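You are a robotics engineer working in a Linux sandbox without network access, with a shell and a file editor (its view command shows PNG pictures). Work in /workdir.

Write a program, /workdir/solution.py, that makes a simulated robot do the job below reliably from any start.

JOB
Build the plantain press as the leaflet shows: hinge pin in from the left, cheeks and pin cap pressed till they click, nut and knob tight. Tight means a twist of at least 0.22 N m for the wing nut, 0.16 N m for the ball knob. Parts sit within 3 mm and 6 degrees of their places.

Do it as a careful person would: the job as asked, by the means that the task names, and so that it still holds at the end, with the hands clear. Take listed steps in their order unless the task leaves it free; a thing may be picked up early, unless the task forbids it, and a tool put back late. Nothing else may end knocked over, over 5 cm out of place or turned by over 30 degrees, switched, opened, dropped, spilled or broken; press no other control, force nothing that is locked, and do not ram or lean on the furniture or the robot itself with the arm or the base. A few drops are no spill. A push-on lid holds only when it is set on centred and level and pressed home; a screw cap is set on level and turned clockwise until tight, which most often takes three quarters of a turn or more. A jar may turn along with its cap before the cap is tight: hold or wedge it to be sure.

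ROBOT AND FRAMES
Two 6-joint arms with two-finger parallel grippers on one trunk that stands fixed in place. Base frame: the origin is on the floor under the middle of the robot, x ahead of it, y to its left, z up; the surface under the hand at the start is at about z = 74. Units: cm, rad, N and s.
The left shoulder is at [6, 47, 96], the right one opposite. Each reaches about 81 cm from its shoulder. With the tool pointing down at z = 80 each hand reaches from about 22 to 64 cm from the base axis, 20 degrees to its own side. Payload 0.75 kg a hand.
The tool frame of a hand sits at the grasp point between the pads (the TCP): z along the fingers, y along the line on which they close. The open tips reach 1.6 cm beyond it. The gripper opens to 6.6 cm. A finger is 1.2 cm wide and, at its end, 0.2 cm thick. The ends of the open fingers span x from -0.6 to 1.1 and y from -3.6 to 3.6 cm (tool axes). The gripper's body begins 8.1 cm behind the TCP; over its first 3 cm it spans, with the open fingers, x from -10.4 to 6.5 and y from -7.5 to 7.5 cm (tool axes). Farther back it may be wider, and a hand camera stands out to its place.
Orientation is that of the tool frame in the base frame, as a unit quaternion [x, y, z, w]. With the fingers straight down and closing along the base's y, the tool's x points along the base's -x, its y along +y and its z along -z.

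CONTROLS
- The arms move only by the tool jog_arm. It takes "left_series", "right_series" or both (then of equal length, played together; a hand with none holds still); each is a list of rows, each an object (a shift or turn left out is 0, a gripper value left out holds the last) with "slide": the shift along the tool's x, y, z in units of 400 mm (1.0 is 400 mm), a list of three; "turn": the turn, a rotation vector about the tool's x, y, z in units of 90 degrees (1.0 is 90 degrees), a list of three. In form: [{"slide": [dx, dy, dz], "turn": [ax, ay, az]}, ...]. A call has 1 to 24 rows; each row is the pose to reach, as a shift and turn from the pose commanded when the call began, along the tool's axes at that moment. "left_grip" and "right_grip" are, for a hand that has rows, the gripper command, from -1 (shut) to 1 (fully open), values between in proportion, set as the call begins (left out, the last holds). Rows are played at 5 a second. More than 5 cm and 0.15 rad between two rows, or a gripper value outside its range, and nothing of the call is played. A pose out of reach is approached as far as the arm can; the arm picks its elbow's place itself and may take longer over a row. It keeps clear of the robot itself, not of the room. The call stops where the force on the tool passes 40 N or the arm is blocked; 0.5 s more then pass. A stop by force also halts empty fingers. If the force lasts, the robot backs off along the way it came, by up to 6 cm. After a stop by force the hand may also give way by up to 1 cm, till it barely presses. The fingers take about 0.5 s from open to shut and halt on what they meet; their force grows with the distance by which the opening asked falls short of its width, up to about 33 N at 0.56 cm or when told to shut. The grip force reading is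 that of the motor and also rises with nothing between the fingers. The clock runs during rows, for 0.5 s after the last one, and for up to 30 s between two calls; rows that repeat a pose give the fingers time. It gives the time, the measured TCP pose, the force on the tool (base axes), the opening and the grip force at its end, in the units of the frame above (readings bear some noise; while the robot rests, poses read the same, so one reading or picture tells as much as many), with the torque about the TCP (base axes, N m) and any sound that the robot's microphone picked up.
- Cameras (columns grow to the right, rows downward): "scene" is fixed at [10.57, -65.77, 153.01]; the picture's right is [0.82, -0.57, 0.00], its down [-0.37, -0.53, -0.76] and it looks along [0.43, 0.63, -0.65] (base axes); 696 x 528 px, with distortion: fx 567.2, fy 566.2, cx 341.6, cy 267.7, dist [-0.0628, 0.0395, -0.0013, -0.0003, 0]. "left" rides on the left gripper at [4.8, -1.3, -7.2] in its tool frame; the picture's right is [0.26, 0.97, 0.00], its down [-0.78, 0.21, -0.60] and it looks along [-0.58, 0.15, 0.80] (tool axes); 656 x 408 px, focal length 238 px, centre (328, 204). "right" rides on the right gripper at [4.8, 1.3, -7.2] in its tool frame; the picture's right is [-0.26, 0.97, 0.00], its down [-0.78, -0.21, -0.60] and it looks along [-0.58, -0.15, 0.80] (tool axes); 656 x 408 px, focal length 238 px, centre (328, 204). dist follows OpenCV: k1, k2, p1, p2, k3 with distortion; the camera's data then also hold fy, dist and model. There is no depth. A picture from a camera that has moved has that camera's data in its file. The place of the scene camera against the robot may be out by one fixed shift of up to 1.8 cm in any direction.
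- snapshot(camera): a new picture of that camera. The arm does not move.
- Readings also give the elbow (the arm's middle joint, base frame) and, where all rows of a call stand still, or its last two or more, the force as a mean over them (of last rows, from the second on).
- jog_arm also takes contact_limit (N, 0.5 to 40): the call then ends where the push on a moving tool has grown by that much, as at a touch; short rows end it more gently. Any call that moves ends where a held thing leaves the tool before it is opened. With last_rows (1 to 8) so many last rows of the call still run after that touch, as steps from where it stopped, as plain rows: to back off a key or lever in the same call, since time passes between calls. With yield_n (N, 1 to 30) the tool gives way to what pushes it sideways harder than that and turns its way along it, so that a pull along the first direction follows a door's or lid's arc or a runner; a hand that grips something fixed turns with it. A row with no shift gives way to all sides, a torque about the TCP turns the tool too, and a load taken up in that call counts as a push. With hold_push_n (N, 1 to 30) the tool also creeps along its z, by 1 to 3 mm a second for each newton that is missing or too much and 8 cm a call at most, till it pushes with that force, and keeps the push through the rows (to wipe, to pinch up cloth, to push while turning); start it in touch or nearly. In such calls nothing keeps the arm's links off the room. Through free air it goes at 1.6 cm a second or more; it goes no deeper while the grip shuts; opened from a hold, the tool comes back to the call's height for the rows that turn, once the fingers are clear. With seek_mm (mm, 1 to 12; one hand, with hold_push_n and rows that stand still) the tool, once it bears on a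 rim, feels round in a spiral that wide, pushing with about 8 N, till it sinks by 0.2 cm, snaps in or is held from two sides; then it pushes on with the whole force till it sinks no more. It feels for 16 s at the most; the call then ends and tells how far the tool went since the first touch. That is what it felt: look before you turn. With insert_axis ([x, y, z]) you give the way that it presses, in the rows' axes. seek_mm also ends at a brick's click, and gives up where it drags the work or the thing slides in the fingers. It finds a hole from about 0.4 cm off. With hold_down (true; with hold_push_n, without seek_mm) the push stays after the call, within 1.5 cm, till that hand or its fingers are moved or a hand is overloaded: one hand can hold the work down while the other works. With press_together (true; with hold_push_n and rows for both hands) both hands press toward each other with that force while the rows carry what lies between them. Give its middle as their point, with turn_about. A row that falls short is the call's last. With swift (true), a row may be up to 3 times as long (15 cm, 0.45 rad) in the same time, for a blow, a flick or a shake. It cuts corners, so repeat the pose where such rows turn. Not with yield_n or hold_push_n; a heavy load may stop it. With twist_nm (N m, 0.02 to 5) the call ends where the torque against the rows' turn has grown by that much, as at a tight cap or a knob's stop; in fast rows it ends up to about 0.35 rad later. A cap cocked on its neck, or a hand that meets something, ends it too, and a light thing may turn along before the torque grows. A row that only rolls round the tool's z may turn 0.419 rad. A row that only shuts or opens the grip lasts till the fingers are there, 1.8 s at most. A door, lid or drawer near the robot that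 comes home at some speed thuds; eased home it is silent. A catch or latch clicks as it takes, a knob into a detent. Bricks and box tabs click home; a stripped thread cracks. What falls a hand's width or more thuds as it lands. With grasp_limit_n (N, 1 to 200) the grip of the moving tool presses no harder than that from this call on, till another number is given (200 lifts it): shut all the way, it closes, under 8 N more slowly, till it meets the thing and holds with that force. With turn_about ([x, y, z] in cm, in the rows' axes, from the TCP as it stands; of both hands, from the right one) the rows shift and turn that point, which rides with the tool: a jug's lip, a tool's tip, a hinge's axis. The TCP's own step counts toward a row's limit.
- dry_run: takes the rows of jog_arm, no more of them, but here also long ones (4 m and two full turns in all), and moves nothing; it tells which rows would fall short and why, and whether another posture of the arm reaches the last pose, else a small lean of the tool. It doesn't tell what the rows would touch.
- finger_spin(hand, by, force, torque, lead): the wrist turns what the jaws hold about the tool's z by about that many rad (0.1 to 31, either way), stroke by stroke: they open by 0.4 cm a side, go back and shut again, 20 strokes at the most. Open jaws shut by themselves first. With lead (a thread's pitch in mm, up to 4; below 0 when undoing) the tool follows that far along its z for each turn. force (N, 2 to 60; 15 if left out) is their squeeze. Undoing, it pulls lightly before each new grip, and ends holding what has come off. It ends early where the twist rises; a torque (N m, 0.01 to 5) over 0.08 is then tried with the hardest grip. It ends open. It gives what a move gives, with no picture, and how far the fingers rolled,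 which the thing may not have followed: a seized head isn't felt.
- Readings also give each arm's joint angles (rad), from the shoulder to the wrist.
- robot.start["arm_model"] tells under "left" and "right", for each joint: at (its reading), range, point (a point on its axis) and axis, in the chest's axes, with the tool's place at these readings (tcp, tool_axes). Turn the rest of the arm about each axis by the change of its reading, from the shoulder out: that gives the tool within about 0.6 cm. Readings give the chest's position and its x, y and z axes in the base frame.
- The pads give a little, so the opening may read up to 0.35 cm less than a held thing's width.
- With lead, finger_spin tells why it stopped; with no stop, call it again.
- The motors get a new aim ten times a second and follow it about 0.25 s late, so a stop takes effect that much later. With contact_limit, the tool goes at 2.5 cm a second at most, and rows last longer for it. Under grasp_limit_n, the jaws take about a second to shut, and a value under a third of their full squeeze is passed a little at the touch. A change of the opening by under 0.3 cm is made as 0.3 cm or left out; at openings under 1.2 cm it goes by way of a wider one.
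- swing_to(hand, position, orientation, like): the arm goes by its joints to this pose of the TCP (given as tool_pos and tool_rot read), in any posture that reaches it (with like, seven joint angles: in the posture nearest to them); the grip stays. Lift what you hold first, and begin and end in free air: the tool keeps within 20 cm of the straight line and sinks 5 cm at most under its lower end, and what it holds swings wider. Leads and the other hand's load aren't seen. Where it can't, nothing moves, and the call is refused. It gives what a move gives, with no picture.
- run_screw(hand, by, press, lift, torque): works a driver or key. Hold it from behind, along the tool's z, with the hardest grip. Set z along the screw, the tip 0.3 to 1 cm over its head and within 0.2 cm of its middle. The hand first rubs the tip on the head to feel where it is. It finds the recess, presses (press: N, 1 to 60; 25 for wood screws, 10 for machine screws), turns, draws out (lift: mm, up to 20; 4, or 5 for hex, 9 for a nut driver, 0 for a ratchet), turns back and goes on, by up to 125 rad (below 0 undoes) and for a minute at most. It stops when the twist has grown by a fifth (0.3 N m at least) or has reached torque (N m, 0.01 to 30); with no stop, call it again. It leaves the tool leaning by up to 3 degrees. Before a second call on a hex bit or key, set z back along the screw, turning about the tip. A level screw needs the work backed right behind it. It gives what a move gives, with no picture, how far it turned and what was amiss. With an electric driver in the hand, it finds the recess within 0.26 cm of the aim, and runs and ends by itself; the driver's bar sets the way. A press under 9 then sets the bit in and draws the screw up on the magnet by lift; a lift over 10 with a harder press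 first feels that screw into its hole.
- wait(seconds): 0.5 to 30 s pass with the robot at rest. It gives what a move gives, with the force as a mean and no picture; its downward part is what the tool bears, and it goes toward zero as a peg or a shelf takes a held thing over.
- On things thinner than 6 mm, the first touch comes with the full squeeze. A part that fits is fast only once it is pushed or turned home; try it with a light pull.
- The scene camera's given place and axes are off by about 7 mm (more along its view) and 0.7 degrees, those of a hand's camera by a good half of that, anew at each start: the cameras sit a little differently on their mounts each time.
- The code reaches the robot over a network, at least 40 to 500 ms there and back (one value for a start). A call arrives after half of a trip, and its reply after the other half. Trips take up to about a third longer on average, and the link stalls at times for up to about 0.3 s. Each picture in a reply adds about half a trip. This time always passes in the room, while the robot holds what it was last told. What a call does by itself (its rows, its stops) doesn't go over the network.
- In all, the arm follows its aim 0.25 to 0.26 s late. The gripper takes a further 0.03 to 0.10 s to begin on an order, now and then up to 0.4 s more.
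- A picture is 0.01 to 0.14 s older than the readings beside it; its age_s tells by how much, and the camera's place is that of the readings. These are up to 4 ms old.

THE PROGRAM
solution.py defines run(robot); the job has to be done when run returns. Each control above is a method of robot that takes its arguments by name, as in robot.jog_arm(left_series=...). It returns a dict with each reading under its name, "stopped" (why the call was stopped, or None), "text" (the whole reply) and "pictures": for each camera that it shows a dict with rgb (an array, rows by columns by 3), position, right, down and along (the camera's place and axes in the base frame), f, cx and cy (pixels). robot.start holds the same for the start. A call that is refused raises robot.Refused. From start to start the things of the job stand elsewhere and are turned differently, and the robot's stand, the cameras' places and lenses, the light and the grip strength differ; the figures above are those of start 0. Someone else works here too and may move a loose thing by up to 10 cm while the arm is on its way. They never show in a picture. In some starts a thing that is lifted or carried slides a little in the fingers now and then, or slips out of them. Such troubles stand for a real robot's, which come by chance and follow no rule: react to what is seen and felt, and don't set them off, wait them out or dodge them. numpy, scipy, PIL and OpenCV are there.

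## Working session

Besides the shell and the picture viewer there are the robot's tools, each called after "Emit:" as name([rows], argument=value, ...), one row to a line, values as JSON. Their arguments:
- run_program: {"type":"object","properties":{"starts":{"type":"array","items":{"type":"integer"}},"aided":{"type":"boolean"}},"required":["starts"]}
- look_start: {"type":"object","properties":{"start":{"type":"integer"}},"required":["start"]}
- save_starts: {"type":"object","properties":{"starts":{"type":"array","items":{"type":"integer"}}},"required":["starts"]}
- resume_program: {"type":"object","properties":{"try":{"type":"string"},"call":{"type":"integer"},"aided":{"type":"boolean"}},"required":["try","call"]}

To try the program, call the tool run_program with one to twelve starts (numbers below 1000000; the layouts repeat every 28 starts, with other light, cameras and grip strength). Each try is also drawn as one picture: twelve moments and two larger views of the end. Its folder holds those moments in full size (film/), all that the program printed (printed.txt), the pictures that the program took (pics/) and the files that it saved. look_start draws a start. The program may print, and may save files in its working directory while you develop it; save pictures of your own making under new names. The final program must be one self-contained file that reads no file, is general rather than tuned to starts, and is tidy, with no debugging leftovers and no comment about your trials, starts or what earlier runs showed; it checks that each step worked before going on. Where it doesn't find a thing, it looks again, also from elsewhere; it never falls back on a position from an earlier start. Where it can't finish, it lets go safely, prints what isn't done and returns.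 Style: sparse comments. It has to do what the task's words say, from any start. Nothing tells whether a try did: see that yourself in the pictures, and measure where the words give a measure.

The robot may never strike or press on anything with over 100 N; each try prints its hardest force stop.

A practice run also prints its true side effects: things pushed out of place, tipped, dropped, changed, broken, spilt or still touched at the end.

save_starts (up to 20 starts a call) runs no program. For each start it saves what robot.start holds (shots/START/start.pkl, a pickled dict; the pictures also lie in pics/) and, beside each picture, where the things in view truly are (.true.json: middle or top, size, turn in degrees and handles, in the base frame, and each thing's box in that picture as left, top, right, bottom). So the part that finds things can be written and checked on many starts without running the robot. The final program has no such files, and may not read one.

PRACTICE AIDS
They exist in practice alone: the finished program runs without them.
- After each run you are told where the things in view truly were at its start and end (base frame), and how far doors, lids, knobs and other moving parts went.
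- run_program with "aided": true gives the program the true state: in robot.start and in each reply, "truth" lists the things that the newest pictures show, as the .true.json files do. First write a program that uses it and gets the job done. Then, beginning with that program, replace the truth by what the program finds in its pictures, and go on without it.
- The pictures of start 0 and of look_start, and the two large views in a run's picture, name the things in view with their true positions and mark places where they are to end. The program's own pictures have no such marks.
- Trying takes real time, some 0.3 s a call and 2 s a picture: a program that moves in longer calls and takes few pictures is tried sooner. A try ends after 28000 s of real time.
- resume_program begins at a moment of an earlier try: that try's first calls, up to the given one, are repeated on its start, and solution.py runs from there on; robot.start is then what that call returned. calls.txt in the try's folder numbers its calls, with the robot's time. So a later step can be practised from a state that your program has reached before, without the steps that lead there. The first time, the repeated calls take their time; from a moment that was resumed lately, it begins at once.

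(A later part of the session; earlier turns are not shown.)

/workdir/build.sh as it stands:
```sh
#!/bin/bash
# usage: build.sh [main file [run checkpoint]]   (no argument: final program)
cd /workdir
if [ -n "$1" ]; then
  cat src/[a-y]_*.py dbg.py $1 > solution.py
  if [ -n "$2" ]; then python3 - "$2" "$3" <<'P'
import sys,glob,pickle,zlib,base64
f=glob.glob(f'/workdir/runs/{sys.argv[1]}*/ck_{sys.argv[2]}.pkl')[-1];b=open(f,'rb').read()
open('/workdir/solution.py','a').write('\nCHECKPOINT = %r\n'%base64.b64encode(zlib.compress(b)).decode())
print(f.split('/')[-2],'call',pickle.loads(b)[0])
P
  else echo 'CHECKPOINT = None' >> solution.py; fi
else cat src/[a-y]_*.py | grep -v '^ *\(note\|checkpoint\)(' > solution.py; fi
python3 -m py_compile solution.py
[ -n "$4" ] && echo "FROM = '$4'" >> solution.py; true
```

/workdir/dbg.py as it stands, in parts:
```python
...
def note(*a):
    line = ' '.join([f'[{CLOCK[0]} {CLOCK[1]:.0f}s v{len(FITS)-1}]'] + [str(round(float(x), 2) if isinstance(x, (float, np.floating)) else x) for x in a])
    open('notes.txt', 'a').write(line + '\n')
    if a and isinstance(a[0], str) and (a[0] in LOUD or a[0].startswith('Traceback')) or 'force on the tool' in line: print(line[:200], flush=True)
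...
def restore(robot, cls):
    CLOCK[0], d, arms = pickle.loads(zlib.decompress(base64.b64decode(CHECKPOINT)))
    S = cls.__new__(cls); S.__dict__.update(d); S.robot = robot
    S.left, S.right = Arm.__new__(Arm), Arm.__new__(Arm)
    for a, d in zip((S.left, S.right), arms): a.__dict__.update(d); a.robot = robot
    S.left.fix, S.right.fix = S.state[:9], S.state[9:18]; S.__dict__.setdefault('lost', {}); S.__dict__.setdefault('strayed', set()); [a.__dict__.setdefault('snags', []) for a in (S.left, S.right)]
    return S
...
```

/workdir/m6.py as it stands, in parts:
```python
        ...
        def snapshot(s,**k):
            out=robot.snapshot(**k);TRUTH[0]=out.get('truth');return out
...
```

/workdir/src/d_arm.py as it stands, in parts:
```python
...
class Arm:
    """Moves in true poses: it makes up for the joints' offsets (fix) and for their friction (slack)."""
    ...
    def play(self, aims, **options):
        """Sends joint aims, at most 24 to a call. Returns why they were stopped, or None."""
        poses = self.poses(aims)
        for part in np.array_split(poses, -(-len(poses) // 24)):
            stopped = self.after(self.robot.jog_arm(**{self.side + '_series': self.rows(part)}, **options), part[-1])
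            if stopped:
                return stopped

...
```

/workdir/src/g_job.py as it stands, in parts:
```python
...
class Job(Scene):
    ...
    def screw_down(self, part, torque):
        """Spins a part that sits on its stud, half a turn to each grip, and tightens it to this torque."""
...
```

```bash
cd /workdir && cat src/b_models.py && cat dbg.py && ls runs/063_start56 | head -60 && grep -n "nut\|washer" runs/063_start56/notes.txt | tail -30
```

```text
TABLE = 74.0
TRUNK_FRONT = 19.0
ALONG_Y = turn('x', -90)


def finger(side):
    blade = [(x, y, 1.524) for x in (0.825, -0.15) for y in (0, 0.213)]
    blade += [(1.8, 0.55, -3.94), (-2.72, 0.712, -5.556), (1.824, 2.4, -3.447), (-2, 3, -5.8)]
    knuckle = [(1.756 + 0.974 * np.cos(a), y - 0.097 * np.sin(a), -5.223 + 0.974 * np.sin(a) + 0.099 * y)
               for y in (0.75, 2.637) for a in np.arange(32) * np.pi / 16]
    root = [(x, y, z) for x, z in ((2.4, -5.9), (2.4, -7.0), (-2.4, -5.9), (-2.4, -8.0)) for y in (0.9, 2.7)]
    return [solid(np.multiply(points, [1, side, 1]), 'finger') for points in (blade, knuckle, root)]


FINGERS = finger(-1), finger(1)


def fingers(width, pieces=(0, 1, 2)):
    return sum((FINGERS[k][i].at(shift(0, (k - 0.5) * width)) for k in (0, 1) for i in pieces), Shape())


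def wing(side):
    outline = ((0.8, 0.35), (1.55, 0.6), (1.97, 1.45), (1.98, 1.95), (1.6, 2.05), (1.17, 1.8), (0.8, 1.35))
    return solid([(x, side * y, z) for y, z in outline for x in (-0.18, 0.18)], 'steel')


CHEEK = (box(4.35, 1.36, (1.5, 8.03), 'green') + box(2.95, 1.0, (0, 1.5), 'steel')
         + rod(0.92, (-0.69, 0.69), 'slot').at(shift(z=6.1) @ ALONG_Y))
PLINTH = solid([(a * (12 - inset), b * (5.98 - inset), z) for a in (-1, 1) for b in (-1, 1)
                for inset, z in ((0, 0.17), (0, 2.33), (0.1, 2.4))], 'green')
RACK = box(5.2, 2.5, (1.0, 2.9), 'oak')
SHAPES = {
    'base': (PLINTH + rod(4.58, (2.4, 2.41), 'slot').at(shift(1.0))
             + rod(1.28, (2.4, 2.41), 'slot').at(shift(-5.5))
             + box(3.05, 1.07, (2.4, 2.41), 'slot').at(shift(8.5, 2.6))
             + box(3.05, 1.07, (2.4, 2.41), 'slot').at(shift(8.5, -2.6))),
    'press board': (box(25, 24, (0.1, 1.05), 'oak') + RACK.at(shift(7.5, 8.5)) + RACK.at(shift(7.5, 2.5))
                    + rod(2.2, (1.0, 2.7), 'oak').at(shift(-8, 6))),
    'lever board': box(25, 24, (0.1, 1.05), 'oak'),
    'right cheek': CHEEK,
    'left cheek': CHEEK,
    'cup': rod(5.82, (0.6, 2.59), 'white') + rod(4.4, (0, 0.6), 'white') + rod(4.95, (2.59, 2.6), 'hollow'),
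    'stop': lathe(((1.09, 1.3), (1.09, 4.55), (0.95, 4.7)), 'black') + lathe(((0.45, 0), (0.58, 0.2), (0.58, 1.3)), 'steel', 16),
    'punch': (lathe(((1.56, 0), (2.21, 1.45), (2.21, 3.0)), 'beech') + box(1.2, 1.2, (3.0, 4.75), 'steel')
              + rod(0.78, (4.75, 7.25), 'steel')),
    'lever': (box((-13.58, 9.27), 3.62, (0, 2.19), 'beech') + box(1.33, 1.33, (2.19, 2.2), 'bore')
              + rod(0.92, (-1.82, 1.82), 'bore').at(shift(7.5, 0, 1.1) @ ALONG_Y)
              + rod(0.76, (2.19, 3.8), 'steel').at(shift(-11.8))),
    'pin': (lathe(((0.28, -7.95), (0.4, -7.65), (0.4, 0)), 'steel', 16) + rod(1.78, (0.03, 1.18), 'steel')).at(ALONG_Y),
    'cap': (lathe(((0.85, -1.8), (0.985, -1.6), (0.985, -0.02)), 'red') + rod(0.88, (-0.02, -0.01), 'socket')).at(ALONG_Y),
    'washer': rod(2.71, (0, 0.49), 'brass') + rod(1.02, (0.49, 0.5), 'bore'),
    'nut': rod(1.73, (0, 1.19), 'steel') + rod(0.9, (-0.01, 1.2), 'bore') + wing(-1) + wing(1),
    'knob': ball(3.72, 3.15, 'black') + rod(2.42, (0.06, 1.9), 'black'),
}
HOLDERS = ['base', 'press board', 'lever board']

# Part: its board, its place on that board, its place on the base.
PARTS = {
    'right cheek': ('press board', (7.5, 2.5, 1.4), (8.5, -2.6, 0.9)),
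    'left cheek': ('press board', (7.5, 8.5, 1.4), (8.5, 2.6, 0.9)),
    'cup': ('press board', (7.5, -6, 1.3), (1, 0, 1.8)),
    'stop': ('press board', (-8, 6, 1.4), (-5.5, 0, 1.1)),
    'punch': ('press board', (-7, -6, 1.2), (1, 0, 2.9)),
    'lever': ('lever board', (1.8, -7.5, 2.2), (1, 0, 5.9)),
    'pin': ('press board', (-0.58, 6.27, 2.8), (8.5, 3.3, 7.0)),
    'cap': ('lever board', (-8, 8.4, 2.2), (8.5, -3.6, 7.0)),
    'washer': ('lever board', (-8, 1, 2.12), (1, 0, 8.1)),
    'nut': ('lever board', (0, 6, 1.2), (1, 0, 8.6)),
    'knob': ('lever board', (7.5, 4.5, 1.2), (-10.8, 0, 8.1)),
}
# Part: the part that it goes onto, and where on that one.
HOSTS = {'cap': ('pin', (0, -6.9, 0)), 'washer': ('punch', (0, 0, 5.2)), 'nut': ('punch', (0, 0, 5.7)),
         'knob': ('lever', (-11.8, 0, 2.2))}


def laid_down(part, pose):
    """The part turned as in pose, resting on a top at z = 0, with its middle over the origin."""
    corners = carry(pose, SHAPES[part].corners())
    low, high = corners.min(0), corners.max(0)
    return shift(*-(low + high)[:2] / 2, -low[2]) @ pose


def middle(part, pose):
    corners = SHAPES[part].corners()
    return carry(pose, (corners.min(0) + corners.max(0)) / 2)


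def attitudes(part, step):
    """The turns of a part that look different, about step degrees apart, each laid down."""
    span = {'lever': 360, 'left cheek': 180, 'right cheek': 180, 'nut': 180, 'punch': 90}.get(part, 1)
    return [turn('z', yaw) @ laid_down(part, turn('x', tilt - 90 * (part in ('pin', 'cap'))) @ turn('z', spin))
            for tilt in range(0, 181, step) for spin in range(0, span, step)
            for yaw in np.linspace(0, 360, int(360 / step * np.sin(np.radians(tilt))) + 1, endpoint=False)]

# ---- development hooks ----
import pickle, time, traceback, base64, zlib
np.set_printoptions(precision=2, suppress=True, linewidth=170)
FITS, CLOCK, NSNAP, LOG = [], [0, 0], [0], []
_fit, _snap, _play = View.fit, Scene.snap, Arm.play
def fit_(self, shape, prior, spread, others, reach, start=None, step=4, fewest=8):
    r = _fit(self, shape, prior, spread, others, reach, start, step, fewest)
    if shape.solids[0][3] != 'finger':
        self.fits.append((shape.solids, prior, spread, others.solids, reach, r[0], r[1]))
        self.fits[:] = self.fits[-6:]
    return r
def snap_(self, arm):
    v = _snap(self, arm); v.fits = []
    FITS.append(dict(call=CLOCK[0], side=arm.side, rgb=v.rgb, grey=v.grey, fits=v.fits, mount=arm.mount, width=arm.width, pose=arm.pose, held=arm.held, in_hand=arm.in_hand, sits=dict(self.sits), state=self.state.copy(), q=arm.q))
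    return v
def play_(self, aims, **o):
    q = self.q.copy(); r = _play(self, aims, **o)
    LOG.append(dict(side=self.side, call=CLOCK[0], clock=CLOCK[1], q0=q, aims=np.array(aims), q=self.q.copy(), held=self.held, o=o, stopped=r, raw={k:v for k,v in self.robot.last.items() if k.startswith(self.side)}, force=self.force, moment=self.moment, J=self.forward(self.q)[1], slack=self.slack.copy()))
    return r
View.fit, Scene.snap, Arm.play = fit_, snap_, play_
LOUD = ['FAIL', 'GAVE UP', 'RESULT']
SHOWN = []
def note(*a):
    line = ' '.join([f'[{CLOCK[0]} {CLOCK[1]:.0f}s v{len(FITS)-1}]'] + [str(round(float(x), 2) if isinstance(x, (float, np.floating)) else x) for x in a])
    open('notes.txt', 'a').write(line + '\n')
    if a and isinstance(a[0], str) and (a[0] in LOUD or a[0].startswith('Traceback')) or 'force on the tool' in line: print(line[:200], flush=True)
def dg(T):
    if T is None: return None
    v = untwist(T); return np.r_[v[:3], np.degrees(v[3:])]
def err(arm, goal, point):
    return dg(inv(goal @ arm.in_hand @ shift(*point)) @ arm.pose @ arm.in_hand @ shift(*point))
class Spy:
    def __init__(s, r): s.r = r; s.start = r.start; s.Refused = r.Refused; s.last = r.start
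    def __getattr__(s, n):
        def f(**k):
            out = getattr(s.r, n)(**k); CLOCK[0] += 1; CLOCK[1] = out.get('clock', CLOCK[1])
            if 'clock' in out: s.last = out
            extra = [l for l in out['text'].split('\n') if l and not l.startswith(('clock', 'left_', 'right_', 'chest', 'left joints', 'right joints', 'taken', 'stops so far'))]
            if extra: note('DONE' if 'snap' in extra[0] else '', 'ROBOT', n, [l.replace('; the commanded pose is now the measured one','')[:230] for l in extra])
            return out
        return f
def checkpoint(S, name):
    d = {k: v for k, v in S.__dict__.items() if k not in ('robot', 'left', 'right')}
    arms = [{k: v for k, v in a.__dict__.items() if k != 'robot'} for a in (S.left, S.right)]
    pickle.dump((CLOCK[0], d, arms), open(f'ck_{name.replace(" ", "_")}.pkl', 'wb')); note('checkpoint', name)
def restore(robot, cls):
    CLOCK[0], d, arms = pickle.loads(zlib.decompress(base64.b64decode(CHECKPOINT)))
    S = cls.__new__(cls); S.__dict__.update(d); S.robot = robot
    S.left, S.right = Arm.__new__(Arm), Arm.__new__(Arm)
    for a, d in zip((S.left, S.right), arms): a.__dict__.update(d); a.robot = robot
    S.left.fix, S.right.fix = S.state[:9], S.state[9:18]; S.__dict__.setdefault('lost', {}); S.__dict__.setdefault('strayed', set()); [a.__dict__.setdefault('snags', []) for a in (S.left, S.right)]
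    return S
def dump():
    for f in FITS: f['rgb'] = cv2.imencode('.png', f['rgb'])[1] if f['rgb'].ndim == 3 else f['rgb']
    pickle.dump(FITS, open('fits.pkl', 'wb')); pickle.dump(LOG, open('log.pkl', 'wb'))
def run(robot):
    try: main(Spy(robot))
    except Exception: note('FAIL', *[l.strip() for l in traceback.format_exc().splitlines() if l.strip()[0] not in '~^'][-7:])
    finally: dump()
calls.txt
ck_cap.pkl
ck_clearing_the_hands.pkl
ck_cup.pkl
ck_drawing_the_base_near.pkl
ck_finding_the_things.pkl
ck_got_cap.pkl
ck_got_cup.pkl
ck_got_knob.pkl
ck_got_left_cheek.pkl
ck_got_lever.pkl
ck_got_nut.pkl
ck_got_pin.pkl
ck_got_punch.pkl
ck_got_right_cheek.pkl
ck_got_stop.pkl
ck_got_washer.pkl
ck_in_cap.pkl
ck_in_cup.pkl
ck_in_knob.pkl
ck_in_left_cheek.pkl
ck_in_lever.pkl
ck_in_nut.pkl
ck_in_pin.pkl
ck_in_punch.pkl
ck_in_right_cheek.pkl
ck_in_stop.pkl
ck_in_washer.pkl
ck_knob.pkl
ck_left_cheek.pkl
ck_lever.pkl
ck_nut.pkl
ck_pin.pkl
ck_punch.pkl
ck_right_cheek.pkl
ck_spun_knob.pkl
ck_spun_nut.pkl
ck_stop.pkl
ck_straightening_the_lever.pkl
ck_washer.pkl
film
film.png
fits.pkl
log.pkl
notes.txt
pics
printed.txt
solution.py
320:[357 699s v110] grip washer 1.08 28 3.47
322:[363 718s v111] find washer 0.95 [-0.02 -0.02  0.   -0.02 -0.01 -0.07]
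324:[365 721s v112] find washer 0.98 [-0.03 -0.05  0.   -0.05  0.04 -0.03]
328:[370 731s v113] checkpoint got washer
347:[384 754s v119] find washer 0.97 [ 0.05 -0.03  0.   -0.02  0.04 20.1 ]
348:[384 754s v119] checkpoint in washer
349:[384 754s v119] checkpoint washer
350:[384 754s v119] DONE washer
351:[384 754s v119] grip nut 3.47 28 0.85
353:[387 761s v120] find nut 0.82 [-0.01  0.02 -0.   -0.05  0.01 -0.19]
355:[389 764s v121] find nut 0.8 [ 0.04  0.   -0.01 -0.    0.06  0.35]
359:[394 774s v122] checkpoint got nut
378:[410 801s v128] find nut 0.75 [  0.03  -0.02   0.7   -0.02   0.03 -20.75]
379:[410 801s v128] checkpoint in nut
381:[416 819s v129] find nut 0.89 [  0.01  -0.01   0.7   -0.04   0.07 -20.54]
383:[418 823s v130] find nut 0.88 [ -0.01  -0.03   0.7   -0.03   0.14 -20.58]
401:[487 956s v130] checkpoint spun nut
405:[493 966s v132] find nut 0.88 [ 0.05  0.03 -0.02  0.74  0.21 84.08]
406:[493 966s v132] checkpoint nut
407:[493 966s v132] DONE nut
```

```bash
cd /workdir && cat src/d_arm.py
```

```text
class Trouble(Exception):
    pass


class Lost(Trouble):
    """A part is no longer where it was thought to be."""

    def __init__(self, text, part, pose):
        super().__init__(text)
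        self.part, self.pose = part, pose


DOWN = turn('y', 180)
JOINTS = [0, 1, 3, 4, 5, 6]
FINE_JOINTS = [1, 3, 4]
STIFFNESS = np.array([70, 265, 227, 35, 58, 25.0])
FULL_OPENING = 6.6


def hand(x, y, z, yaw=0.0, tilt=0.0):
    """Tool pose with the fingers down, leaning by tilt toward the heading yaw, where its camera looks."""
    return shift(x, y, z) @ turn('z', yaw) @ turn('y', -tilt) @ DOWN


class Arm:
    """Moves in true poses: it makes up for the joints' offsets (fix) and for their friction (slack)."""

    def __init__(self, robot, side):
        self.robot, self.side = robot, side
        model, chest = robot.start['arm_model'][side], np.array(robot.start['chest position'])
        self.zero, self.limits = np.array(model['at'])[JOINTS], np.array(model['range'])[JOINTS]
        self.points = np.array(model['point'])[JOINTS] + chest
        self.axes = np.array(model['axis'])[JOINTS]
        self.axes /= norm(self.axes, axis=1)[:, None]
        self.tool = frame(*np.array(model['tool_axes']), model['tcp'] + chest)
        self.fix = np.zeros(9)
        self.slack = np.c_[[0, -18, -8, 0, 0, 0], [5.5, 13, 7, 2, 2.5, 5]] * 1e-3
        self.doubt = np.array([np.diag([3e-3 + 0.3 * abs(sag), 0.2 * band]) ** 2 for sag, band in self.slack])
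        self.held, self.in_hand, self.gripped, self.busy, self.heard, self.snags = None, None, None, False, '', []
        self.read(robot.start)
        self.aim = self.forward(self.q)[0]
        picture = robot.start['pictures'][side]
        self.mount = inv(self.aim) @ View(picture, None).pose
        self.grey = table_tone(picture['rgb'])

    def forward(self, q):
        T, axes, points = np.eye(4), [], []
        for axis, point, change in zip(self.axes, self.points, q - self.zero):
            axes.append(T[:3, :3] @ axis)
            points.append(carry(T, point))
            T = T @ shift(*point) @ twist(np.r_[0, 0, 0, axis * change]) @ shift(*-point)
        T = T @ self.tool
        return T, np.c_[np.cross(axes, T[:3, 3] - points), axes].T

    def backward(self, goal, q):
        scale = np.r_[1, 1, 1, 20, 20, 20]
        for _ in range(25):
            T, jacobian = self.forward(q)
            error, jacobian = scale * np.r_[goal[:3, 3] - T[:3, 3], untwist(goal @ inv(T))[3:]], scale[:, None] * jacobian
            if norm(error) < 1e-3:
                break
            step = np.linalg.solve(jacobian.T @ jacobian + 0.02 * np.eye(6), jacobian.T @ error)
            q = q + step / max(1, abs(step).max() / 0.3)
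        return q

    def posture(self, goal):
        """Rough joints for a pose, with the elbow up and the wrist not flipped."""
        x, y, z = carry(goal, [0, 0, -20]) - self.points[1]
        bearing, rise, fold = np.arctan2(y, x), np.arctan2(z, np.hypot(x, y)), np.arccos(min(norm([x, y, z]) / 60.6, 1))
        forearm = Rotation.from_euler('ZY', [bearing, np.pi / 2 - rise + fold])
        roll, pitch, spin = (forearm.inv() * Rotation.from_matrix(goal[:3, :3])).as_euler('ZYZ')
        sense = self.axes[0, 2]
        return np.array([sense * bearing, 1.375 - rise - fold, 0.196 + 2 * fold, sense * roll, pitch, sense * spin])

    def joints(self, goal, near):
        return self.backward(shift(*-self.fix[6:]) @ goal, near + self.fix[:6]) - self.fix[:6]

    def true_pose(self, q, fix):
        return shift(*fix[6:]) @ self.forward(q + fix[:6])[0]

    @property
    def pose(self):
        return self.true_pose(self.q, self.fix)

    def stretch(self, goal):
        """Distance from the shoulder to the wrist; the straight arm has 60.6."""
        return norm(carry(goal, [0, 0, -20]) - self.points[1] - self.fix[6:])

    def read(self, reply):
        key = self.side + '_'
        T = shift(*reply[key + 'tool_pos'])
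        T[:3, :3] = Rotation.from_quat(reply[key + 'tool_rot']).as_matrix()
        self.q = self.backward(T, np.array(reply[key + 'joint angles'])[JOINTS])
        self.width = reply[key + 'width']
        self.force = np.array(reply.get(key + 'mean force', reply[key + 'ft_force']))
        self.moment = np.array(reply[key + 'moment'])
        self.heard += ' '.join(line for line in reply['text'].splitlines() if line.startswith('heard'))

    def rows(self, poses):
        rows = [untwist(inv(self.aim) @ T) for T in poses]
        return [{'slide': (v[:3] / 40).tolist(), 'turn': (v[3:] / (np.pi / 2)).tolist()} for v in rows]

    def poses(self, aims):
        poses = [self.aim]
        for q in aims:
            last, T = poses[-1], self.forward(q)[0]
            step = untwist(inv(last) @ T)
            count = int(max(norm(step[:3]) / 4.5, norm(step[3:]) / 0.14)) + 1
            poses += [between(last, T, s / count) for s in range(1, count + 1)]
        return np.array(poses[1:])

    def after(self, reply, aim):
        self.read(reply)
        self.aim = aim
        if reply['stopped']:
            self.take_over()
        if self.held and self.width < 0.4:
            part, self.held = self.held, None
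            raise Lost(f'the {part} has left the fingers', part, self.pose @ self.in_hand)
        return reply['stopped']

    def take_over(self):
        """Makes the commanded pose a known one; rows count from it."""
        q = self.q + self.slack[:, 0]
        self.aim = self.forward(q)[0]
        self.read(self.robot.swing_to(hand=self.side, position=self.aim[:3, 3].tolist(), like=np.insert(q, 2, 0).tolist(),
                                      orientation=Rotation.from_matrix(self.aim[:3, :3]).as_quat().tolist()))

    def play(self, aims, **options):
        """Sends joint aims, at most 24 to a call. Returns why they were stopped, or None."""
        poses = self.poses(aims)
        for part in np.array_split(poses, -(-len(poses) // 24)):
            stopped = self.after(self.robot.jog_arm(**{self.side + '_series': self.rows(part)}, **options), part[-1])
            if stopped:
                return stopped

    def path(self, goals, pace):
        """Joint aims along straight lines, each ahead of its joint by the friction; also the last joints."""
        start, q, way, aims = self.pose, self.q, np.zeros(6), []
        for goal in goals:
            move = untwist(inv(start) @ goal)
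            count = int(max(norm(move[:3]) / pace, norm(move[3:]) / 0.08, 0) * 1.25) + 1
            for s in np.arange(1, count + 1) / count:
                q, last = self.joints(between(start, goal, s - 0.25 * np.sin(2 * np.pi * s) / (2 * np.pi)), q), q
                way = np.clip(way + (q - last) / 1.5e-3, -1, 1)
                aims.append(q + self.slack[:, 0] + way * self.slack[:, 1])
            start = goal
        if norm(self.true_pose(q, self.fix)[:3, 3] - start[:3, 3]) > 0.5:
            raise Trouble(f'the {self.side} hand cannot reach {start[:3, 3].round()}')
        return aims, q, way

    def learn(self, q, way, travel, noise):
        """Updates each joint's sag and friction from how far it fell short of q."""
        self.doubt[:, 0, 0] += (2e-4 + min(travel, 0.7) * np.array([1, 5, 3, 2, 2, 1]) * 1e-3) ** 2
        self.doubt[:, 1, 1] += (0.02 * self.slack[:, 1]) ** 2
        for j in np.flatnonzero(abs(way) == 1):
            h = np.array([1, way[j]])
            gain = self.doubt[j] @ h / (h @ self.doubt[j] @ h + noise ** 2)
            self.slack[j] += gain * np.clip(q[j] - self.q[j], -0.015, 0.015)
            self.doubt[j] -= np.outer(gain, h @ self.doubt[j])

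    def move(self, *goals, pace=2.5, free=True):
        """Goes through the goals at pace cm to a row; free means that nothing should be touched."""
        aims, q, way = self.path(goals, pace)
        travel = abs(q - self.q).max()
        rest = q + self.slack[:, 0] + 0.3 * way * self.slack[:, 1]
        stopped = self.play(aims + [aims[-1], rest])
        if free and stopped:
            raise Trouble(f'the {self.side} hand has met something')
        if free:
            self.learn(q, way, travel, 2.5e-3 if pace < 1.3 else 5e-3)

    def swings(self, point):
        """How a point of the tool moves with each joint."""
        T, jacobian = self.forward(self.q + self.fix[:6])
        return jacobian[:3] + np.cross(jacobian[3:].T, T[:3, :3] @ point).T

    def fine_step(self, point, step):
        """Turns of the shoulder and the wrist that shift this point of the tool; the other joints stay stuck."""
        jacobian, change = self.swings(point)[:, FINE_JOINTS], np.zeros(6)
        change[FINE_JOINTS] = np.linalg.solve(jacobian.T @ jacobian + 4 * np.eye(3), jacobian.T @ step)
        return change

    def creep(self, change):
        lead, still = np.where(abs(change) > 8e-4, np.sign(change), 0) * self.slack[:, 1], self.q + self.slack[:, 0]
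        count = 2 + int(abs(change).max() / 6e-3)
        aims = [still + lead + change * s / count for s in range(1, count + 1)]
        return self.play(aims + [aims[-1], aims[-1] - 0.7 * lead])

    def settle(self, goal, point, way, within):
        """Brings a point of the tool to its place, most exactly across the direction way."""
        place = carry(goal, point)
        for attempt in range(6):
            miss = place - carry(self.pose, point)
            if attempt and norm(miss) > 1.0:
                raise Trouble(f'the {self.side} hand is held up')
            if norm(miss) > 0.35 or angle(inv(goal) @ self.pose) > 1.0:
                self.move(goal, pace=0.5)
            elif norm(miss - 0.7 * (miss @ way) * way / (way @ way)) > within:
                self.creep(self.fine_step(point, miss))
            else:
                break

    def leaning(self, q, force):
        """Joint aims that press with this force (base axes) on what holds the tool at q."""
        push = self.forward(q)[1][:3].T @ force / 100 / STIFFNESS
        return q + self.slack[:, 0] + push

    def stir(self, point, place, way, force, radius):
        """Presses lightly along way while a point of the tool circles about a place."""
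        across = np.linalg.svd(way[None])[2][1:]
        off = across.T @ across @ (place - carry(self.pose, point))
        start = self.leaning(self.q, force * way)
        start += np.clip((start - self.q - self.slack[:, 0]) / 2e-3, -1, 1) * self.slack[:, 1]
        circles = [radius * (0.3 + 0.7 * s) * np.array([np.cos(19 * s), np.sin(19 * s)]) for s in np.linspace(0, 1, 21)]
        return self.play([start + self.fine_step(point, off + c @ across) for c in circles] + [start, start])

    def opening(self, width):
        return {self.side + '_grip': float(np.clip(2 * width / FULL_OPENING - 1, -1, 1))}

    def grip(self, width, rows=4):
        return self.play([self.q + self.slack[:, 0]] * rows, **self.opening(width))

    def roll(self, q, degrees, wait, **options):
        """Holds the joint aims q for some rows, then turns the hand clockwise."""
        start, count = self.forward(q)[0], int(abs(degrees) / 23) + 1
        poses = [start] * wait + [start @ turn('z', degrees * s / count) for s in range(1, count + 1)]
        return self.after(self.robot.jog_arm(**{self.side + '_series': self.rows(poses)}, **options), poses[-1])
```

```bash
cd /workdir && sed -n 378,407p runs/063_start56/notes.txt | cut -c1-220 && cat > m8.py <<'E'
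def truth(S,tag):
    out=S.robot.snapshot(camera='scene');T={t['name']:t for t in out['truth']}
    note('RESULT',tag,*['%s %s'%(n,T[k].get('yaw')) for n,k in (('base','press base'),('lever','press lever'),('punch','punch'),('nut','wing nut'),('washer','thick washer')) if k in T],'z',[T[k]['centre'][2] for k in ('punch','wing nut') if k in T],'moment',S.left.moment[2],'q5',np.degrees(S.left.q[5]))
    return T
def main(robot):
    S=restore(robot,Job);arm=S.left
    truth(S,'start')
    _roll=Arm.roll;N=[0]
    def roll(self,q,degrees,wait,**o):
        r=_roll(self,q,degrees,wait,**o);N[0]+=1
        if N[0]<6 or degrees==-180 or self.moment[2]>0.17: truth(S,'roll %d %.0f'%(N[0],degrees))
        return r
    Arm.roll=roll
    S.screw_down('nut',0.36)
    truth(S,'end')
E
./build.sh m8.py 063_start56 in_nut
```

```text
[410 801s v128] find nut 0.75 [  0.03  -0.02   0.7   -0.02   0.03 -20.75]
[410 801s v128] checkpoint in nut
[416 819s v129] look base 0.82
[416 819s v129] find nut 0.89 [  0.01  -0.01   0.7   -0.04   0.07 -20.54]
[418 823s v130] look base 0.82
[418 823s v130] find nut 0.88 [ -0.01  -0.03   0.7   -0.03   0.14 -20.58]
[420 828s v130] above 0.7 [ 0.06  0.04 -0.69  0.04  0.26  0.06]
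[423 834s v130] back 59.44 -0.02 [ 0.05 -0.07] [0.1  0.08]
[428 844s v130] back 237.13 -0.03 [0.02 0.  ] [0.12 0.12 0.08]
[433 854s v130] back 415.24 -0.03 [0.01 0.01] [0.1  0.09 0.08]
[438 864s v130] back 593.01 -0.03 [-0.08  0.11] [0.08 0.11 0.06]
[443 873s v130] back 771.12 -0.04 [-0.02  0.07] [0.11 0.04 0.07]
[448 883s v130] back 948.79 -0.03 [-0.06  0.11] [0.09 0.12 0.12]
[453 893s v130] back 1126.47 0.0 [-0.03  0.04] [0.14 0.08 0.09]
[458 902s v130] back 1304.55 0.02 [-0.05  0.04] [0.13 0.08 0.12]
[463 912s v130] back 1482.34 0.05 [ 0.   -0.03] [0.1  0.15 0.12]
[468 921s v130] back 1659.98 0.06 [ 0.06 -0.07] [0.07 0.12 0.04]
[473 931s v130] back 1837.76 0.03 [ 0.1  -0.02] [0.13 0.15 0.12]
[478 941s v130] back 2015.38 0.01 [0.03 0.04] [0.1  0.06 0.13]
[483 951s v130] back 2193.0 -0.05 [-0.02  0.04] [0.07 0.09 0.12]
[485 954s v130] tighten 2251.51 60 0.41 0.31 1.62 25.19
[486 955s v130] tighten 2255.51 5.0 0.41 0.31 1.62 21.19
[487 956s v130] tighten 2259.38 5.0 0.5 0.4 1.62 17.32
[487 956s v130] checkpoint spun nut
[492 966s v131] look base 0.93
[492 966s v131] find lever 0.99 [ 0.05  0.    0.    0.01  0.01 -0.62]
[493 966s v132] look base 0.96
[493 966s v132] find nut 0.88 [ 0.05  0.03 -0.02  0.74  0.21 84.08]
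[493 966s v132] checkpoint nut
[493 966s v132] DONE nut
063_start56 call 410
```

Emit:
resume_program(try="063_start56", call=410, aided=true)

```text
start 56: the program ran to its end; ended at 978 s after 105 calls; force stops 0; side effects: none; picture: runs/067_start56/film.png
truly, at the start (base frame, cm): press base middle [58.1, 11.1, 75.2], turned -87.0 degrees; lever stop middle [44.3, 41.8, 77.7], turned -89.0 degrees; cup mould middle [60.1, 30.2, 76.6], turned -89.0 degrees; punch middle [45.6, 29.9, 78.8], turned -89.0 degrees; press lever middle [48.5, -17.2, 78.1], turned -92.0 degrees; hinge pin middle [51.8, 38.9, 76.8], turned 1.0 degrees; thick washer middle [41.1, -8.4, 76.3], turned -92.0 degrees; hinge cheek middle [59.8, 44.7, 79.4], turned -89.0 degrees; hinge cheek middle [59.9, 38.7, 79.4], turned -89.0 degrees; pin cap middle [41.3, -1.9, 76.2], turned -2.0 degrees; wing nut middle [49.3, -3.7, 76.3], turned -92.0 degrees; ball knob middle [56.7, -5.4, 77.7], turned -92.0 degrees; lever board middle [49.1, -9.7, 75.4], turned -92.0 degrees; press board middle [52.5, 36.0, 75.4], turned -89.0 degrees
truly, at the end (base frame, cm): press base middle [34.8, 10.2, 75.2], turned -90.0 degrees; lever stop middle [29.3, 10.1, 77.5], turned -150.0 degrees; cup mould middle [35.8, 10.1, 77.1], turned -110.0 degrees; punch middle [35.9, 10.2, 80.6], turned 173.0 degrees; press lever middle [33.8, 10.2, 81.8], turned -90.0 degrees; hinge pin middle [43.4, 10.3, 81.0], turned 178.0 degrees; thick washer middle [35.9, 10.2, 82.3], turned -71.0 degrees; hinge cheek middle [43.3, 12.9, 79.0], turned -89.0 degrees; hinge cheek middle [43.3, 7.7, 79.0], turned -89.0 degrees; pin cap middle [43.4, 5.9, 80.9], turned 1.0 degrees; wing nut middle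 [36.0, 10.2, 83.6], turned 176.0 degrees; ball knob middle [56.7, -5.4, 77.7], turned -92.0 degrees; lever board middle [49.1, -9.7, 75.4], turned -92.0 degrees; press board middle [52.3, 36.0, 75.4], turned -89.0 degrees
lever -88.0 punch 176.0 nut -168.0 washer -67.0 z [80.6, 84.4] moment 0.07 q5 63.66
[429 837s v1] RESULT roll 4 60 base -90.0 lever -89.0 punch 175.0 nut 132.0 washer -68.0 z [80.6, 84.4] moment 0.15 q5 4.35
[431 840s v1] RESULT roll 5 60 base -90.0 lever -89.0 punch 174.0 nut 73.0 washer -68.0 z [80.6, 84.3] moment 0.1 q5 -55.14
[434 845s v1] RESULT roll 7 -180 base -90.0 lever -89.0 punch 175.0 nut 14.0 washer -68.0 z [80.5, 84.3] moment -0.08 q5 64.93
[440 855s v1] RESULT roll 12 -180 base -90.0 lever -89.0 punch 175.0 nut -164.0 washer -68.0 z [80.5, 84.2] moment -0.05 q5 66.28
[446 865s v1] RESULT roll 17 -180 base -90.0 lever -89.0 punch 175.0 nut 20.0 washer -68.0 z [80.5, 84.2] moment -0.04 q5 68.41
[452 875s v1] RESULT roll 22 -180 base -90.0 lever -89.0 punch 175.0 nut -158.0 washer -68.0 z [80.5, 84.1] moment -0.06 q5 69.21
[458 885s v1] RESULT roll 27 -180 base -90.0 lever -90.0 punch 174.0 nut 25.0 washer -68.0 z [80.5, 84.1] moment -0.07 q5 70.9
[464 895s v1] RESULT roll 32 -180 base -90.0 lever -89.0 punch 175.0 nut -153.0 washer -68.0 z [80.5, 84.0] moment -0.03 q5 72.51
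[470 906s v1] RESULT roll 37 -180 base -90.0 lever -89.0 punch 175.0 nut 30.0 washer -68.0 z [80.5, 83.9] moment -0.05 q5 74.75
[476 916s v1] RESULT roll 42 -180 base -90.0 lever -89.0 punch 175.0 nut -147.0 washer -68.0 z [80.5, 83.9] moment -0.02 q5 76.68
[482 926s v1] RESULT roll 47 -180 base -90.0 lever -89.0 punch 176.0 nut 45.0 washer -68.0 z [80.5, 83.8] moment -0.06 q5 77.94
[488 936s v1] RESULT roll 52 -180 base -90.0 lever -89.0 punch 175.0 nut -129.0 washer -68.0 z [80.5, 83.8] moment -0.04 q5 80.37
[494 946s v1] RESULT roll 57 -180 base -90.0 lever -88.0 punch 176.0 nut 53.0 washer -67.0 z [80.5, 83.7] moment -0.06 q5 82.19
[500 957s v1] RESULT roll 62 -180 base -90.0 lever -89.0 punch 175.0 nut -124.0 washer -68.0 z [80.5, 83.6] moment -0.09 q5 83.58
[502 959s v1] RESULT roll 63 0 base -90.0 lever -89.0 punch 174.0 nut -125.0 washer -69.0 z [80.6, 83.6] moment 0.18 q5 83.97
[504 961s v1] RESULT roll 64 60 base -90.0 lever -90.0 punch 174.0 nut -178.0 washer -70.0 z [80.6, 83.6] moment 0.39 q5 25.18
[506 963s v1] RESULT roll 65 5 base -90.0 lever -90.0 punch 173.0 nut 179.0 washer -70.0 z [80.6, 83.6] moment 0.43 q5 21.22
[508 965s v1] RESULT roll 66 5 base -90.0 lever -90.0 punch 173.0 nut 176.0 washer -71.0 z [80.6, 83.6] moment 0.48 q5 17.24
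[515 975s v3] RESULT end base -90.0 lever -90.0 punch 173.0 nut 176.0 washer -71.0 z [80.6, 83.6] moment 0.03 q5 64.31
```

```bash
cd /workdir && grep RESULT runs/067_start56/notes.txt | head -8 | cut -c1-200
```

```text
[411 0s v-1] RESULT start base -90.0 lever -89.0 punch -180.0 nut -109.0 washer -68.0 z [80.5, 84.4] moment -0.04 q5 4.65
[423 829s v1] RESULT roll 1 60 base -90.0 lever -89.0 punch 175.0 nut -169.0 washer -67.0 z [80.6, 84.4] moment 0.08 q5 -115.89
[425 833s v1] RESULT roll 2 -180 base -90.0 lever -89.0 punch 175.0 nut -169.0 washer -67.0 z [80.5, 84.4] moment -0.07 q5 63.17
[427 835s v1] RESULT roll 3 0 base -90.0 lever -88.0 punch 176.0 nut -168.0 washer -67.0 z [80.6, 84.4] moment 0.07 q5 63.66
[429 837s v1] RESULT roll 4 60 base -90.0 lever -89.0 punch 175.0 nut 132.0 washer -68.0 z [80.6, 84.4] moment 0.15 q5 4.35
[431 840s v1] RESULT roll 5 60 base -90.0 lever -89.0 punch 174.0 nut 73.0 washer -68.0 z [80.6, 84.3] moment 0.1 q5 -55.14
[434 845s v1] RESULT roll 7 -180 base -90.0 lever -89.0 punch 175.0 nut 14.0 washer -68.0 z [80.5, 84.3] moment -0.08 q5 64.93
[440 855s v1] RESULT roll 12 -180 base -90.0 lever -89.0 punch 175.0 nut -164.0 washer -68.0 z [80.5, 84.2] moment -0.05 q5 66.28
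```

```bash
cd /workdir && cat > m7.py <<'E'
def truth(S,tag):
    out=S.robot.snapshot(camera='scene');T={t['name']:t for t in out['truth']}
    note('RESULT',tag,*['%s %s'%(n,T[k].get('yaw')) for n,k in (('b','press base'),('l','press lever'),('p','punch'),('n','wing nut'),('w','thick washer')) if k in T],'M',S.left.moment[2],'q5',np.degrees(S.left.q[5]))
    return T
def main(robot):
    S=restore(robot,Job);arm=S.left
    arm.play([arm.q + arm.slack[:, 0]] * 2);truth(S,'relaxed')
    for k in range(14):
        arm.roll(arm.q+arm.slack[:,0],-6,1);truth(S,'back')
    for k in range(14):
        arm.roll(arm.q+arm.slack[:,0],6,1);truth(S,'forth')
E
./build.sh m7.py 063_start56 spun_nut
```

```text
063_start56 call 487
```

Emit:
resume_program(try="063_start56", call=487, aided=true)

```text
start 56: the program ran to its end; ended at 1011 s after 58 calls; force stops 0; side effects: press nut is still touched; picture: runs/068_start56/film.png
truly, at the start (base frame, cm): press base middle [58.1, 11.1, 75.2], turned -87.0 degrees; lever stop middle [44.3, 41.8, 77.7], turned -89.0 degrees; cup mould middle [60.1, 30.2, 76.6], turned -89.0 degrees; punch middle [45.6, 29.9, 78.8], turned -89.0 degrees; press lever middle [48.5, -17.2, 78.1], turned -92.0 degrees; hinge pin middle [51.8, 38.9, 76.8], turned 1.0 degrees; thick washer middle [41.1, -8.4, 76.3], turned -92.0 degrees; hinge cheek middle [59.8, 44.7, 79.4], turned -89.0 degrees; hinge cheek middle [59.9, 38.7, 79.4], turned -89.0 degrees; pin cap middle [41.3, -1.9, 76.2], turned -2.0 degrees; wing nut middle [49.3, -3.7, 76.3], turned -92.0 degrees; ball knob middle [56.7, -5.4, 77.7], turned -92.0 degrees; lever board middle [49.1, -9.7, 75.4], turned -92.0 degrees; press board middle [52.5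, 36.0, 75.4], turned -89.0 degrees
truly, at the end (base frame, cm): press base middle [34.8, 10.2, 75.2], turned -90.0 degrees; lever stop middle [29.3, 10.2, 77.5], turned -150.0 degrees; cup mould middle [35.8, 10.2, 77.1], turned -110.0 degrees; punch middle [35.9, 10.4, 80.5], turned 171.0 degrees; press lever middle [33.8, 10.5, 81.8], turned -92.0 degrees; thick washer middle [35.9, 10.4, 82.3], turned -75.0 degrees; hinge cheek middle [43.3, 12.9, 79.0], turned -89.0 degrees; hinge cheek middle [43.3, 7.7, 79.0], turned -89.0 degrees; pin cap middle [43.4, 5.9, 80.9], turned 1.0 degrees; wing nut middle [35.9, 10.4, 83.6], turned -178.0 degrees; ball knob middle [56.7, -5.4, 77.7], turned -92.0 degrees; lever board middle [49.1, -9.7, 75.4], turned -92.0 degrees; press board middle [52.3, 36.0, 75.4], turned -89.0 degrees
[489 958s v-1] RESULT relaxed b -90.0 l -90.0 p 173.0 n 176.0 w -71.0 M 0.01 q5 17.21
[491 960s v-1] RESULT back b -90.0 l -89.0 p 174.0 n 177.0 w -70.0 M -0.17 q5 22.69
[493 962s v-1] RESULT back b -90.0 l -89.0 p 175.0 n 178.0 w -69.0 M -0.22 q5 27.87
[495 963s v-1] RESULT back b -90.0 l -88.0 p 175.0 n 178.0 w -68.0 M -0.28 q5 33.05
[497 965s v-1] RESULT back b -90.0 l -88.0 p 176.0 n 179.0 w -68.0 M -0.23 q5 38.22
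[499 967s v-1] RESULT back b -90.0 l -88.0 p 176.0 n 180.0 w -67.0 M -0.28 q5 43.61
[501 969s v-1] RESULT back b -90.0 l -88.0 p 176.0 n -180.0 w -67.0 M -0.14 q5 48.83
[503 971s v-1] RESULT back b -90.0 l -88.0 p 176.0 n -180.0 w -67.0 M -0.08 q5 54.49
[505 973s v-1] RESULT back b -90.0 l -87.0 p 177.0 n -179.0 w -66.0 M -0.24 q5 59.97
[507 975s v-1] RESULT back b -90.0 l -87.0 p 177.0 n -176.0 w -66.0 M -0.36 q5 65.0
[509 977s v-1] RESULT back b -90.0 l -87.0 p 177.0 n -171.0 w -65.0 M -0.35 q5 70.24
[511 978s v-1] RESULT back b -90.0 l -87.0 p 177.0 n -161.0 w -65.0 M -0.28 q5 75.14
[513 980s v-1] RESULT back b -90.0 l -87.0 p 177.0 n -155.0 w -64.0 M -0.27 q5 80.7
[515 982s v-1] RESULT back b -90.0 l -87.0 p 178.0 n -150.0 w -64.0 M -0.28 q5 85.91
[517 984s v-1] RESULT back b -90.0 l -87.0 p 178.0 n -145.0 w -64.0 M -0.22 q5 91.23
[519 986s v-1] RESULT forth b -90.0 l -89.0 p 176.0 n -147.0 w -66.0 M 0.28 q5 86.1
[521 988s v-1] RESULT forth b -90.0 l -89.0 p 175.0 n -152.0 w -66.0 M 0.26 q5 81.07
[523 989s v-1] RESULT forth b -90.0 l -90.0 p 175.0 n -157.0 w -67.0 M 0.31 q5 76.03
[525 991s v-1] RESULT forth b -90.0 l -90.0 p 175.0 n -161.0 w -67.0 M 0.3 q5 71.03
[527 993s v-1] RESULT forth b -90.0 l -90.0 p 174.0 n -165.0 w -68.0 M 0.32 q5 66.14
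[529 995s v-1] RESULT forth b -90.0 l -90.0 p 174.0 n -169.0 w -68.0 M 0.32 q5 61.33
[531 997s v-1] RESULT forth b -90.0 l -90.0 p 174.0 n -170.0 w -69.0 M 0.33 q5 56.24
[533 998s v-1] RESULT forth b -90.0 l -90.0 p 173.0 n -171.0 w -70.0 M 0.3 q5 51.42
[535 1000s v-1] RESULT forth b -90.0 l -90.0 p 173.0 n -172.0 w -70.0 M 0.4 q5 46.57
[537 1002s v-1] RESULT forth b -90.0 l -91.0 p 172.0 n -173.0 w -71.0 M 0.35 q5 41.6
[539 1004s v-1] RESULT forth b -90.0 l -91.0 p 172.0 n -175.0 w -72.0 M 0.38 q5 36.46
[541 1006s v-1] RESULT forth b -90.0 l -91.0 p 172.0 n -176.0 w -73.0 M 0.42 q5 31.52
[543 1008s v-1] RESULT forth b -90.0 l -91.0 p 172.0 n -177.0 w -74.0 M 0.37 q5 26.32
[545 1010s v-1] RESULT forth b -90.0 l -92.0 p 171.0 n -178.0 w -75.0 M 0.34 q5 21.13
```

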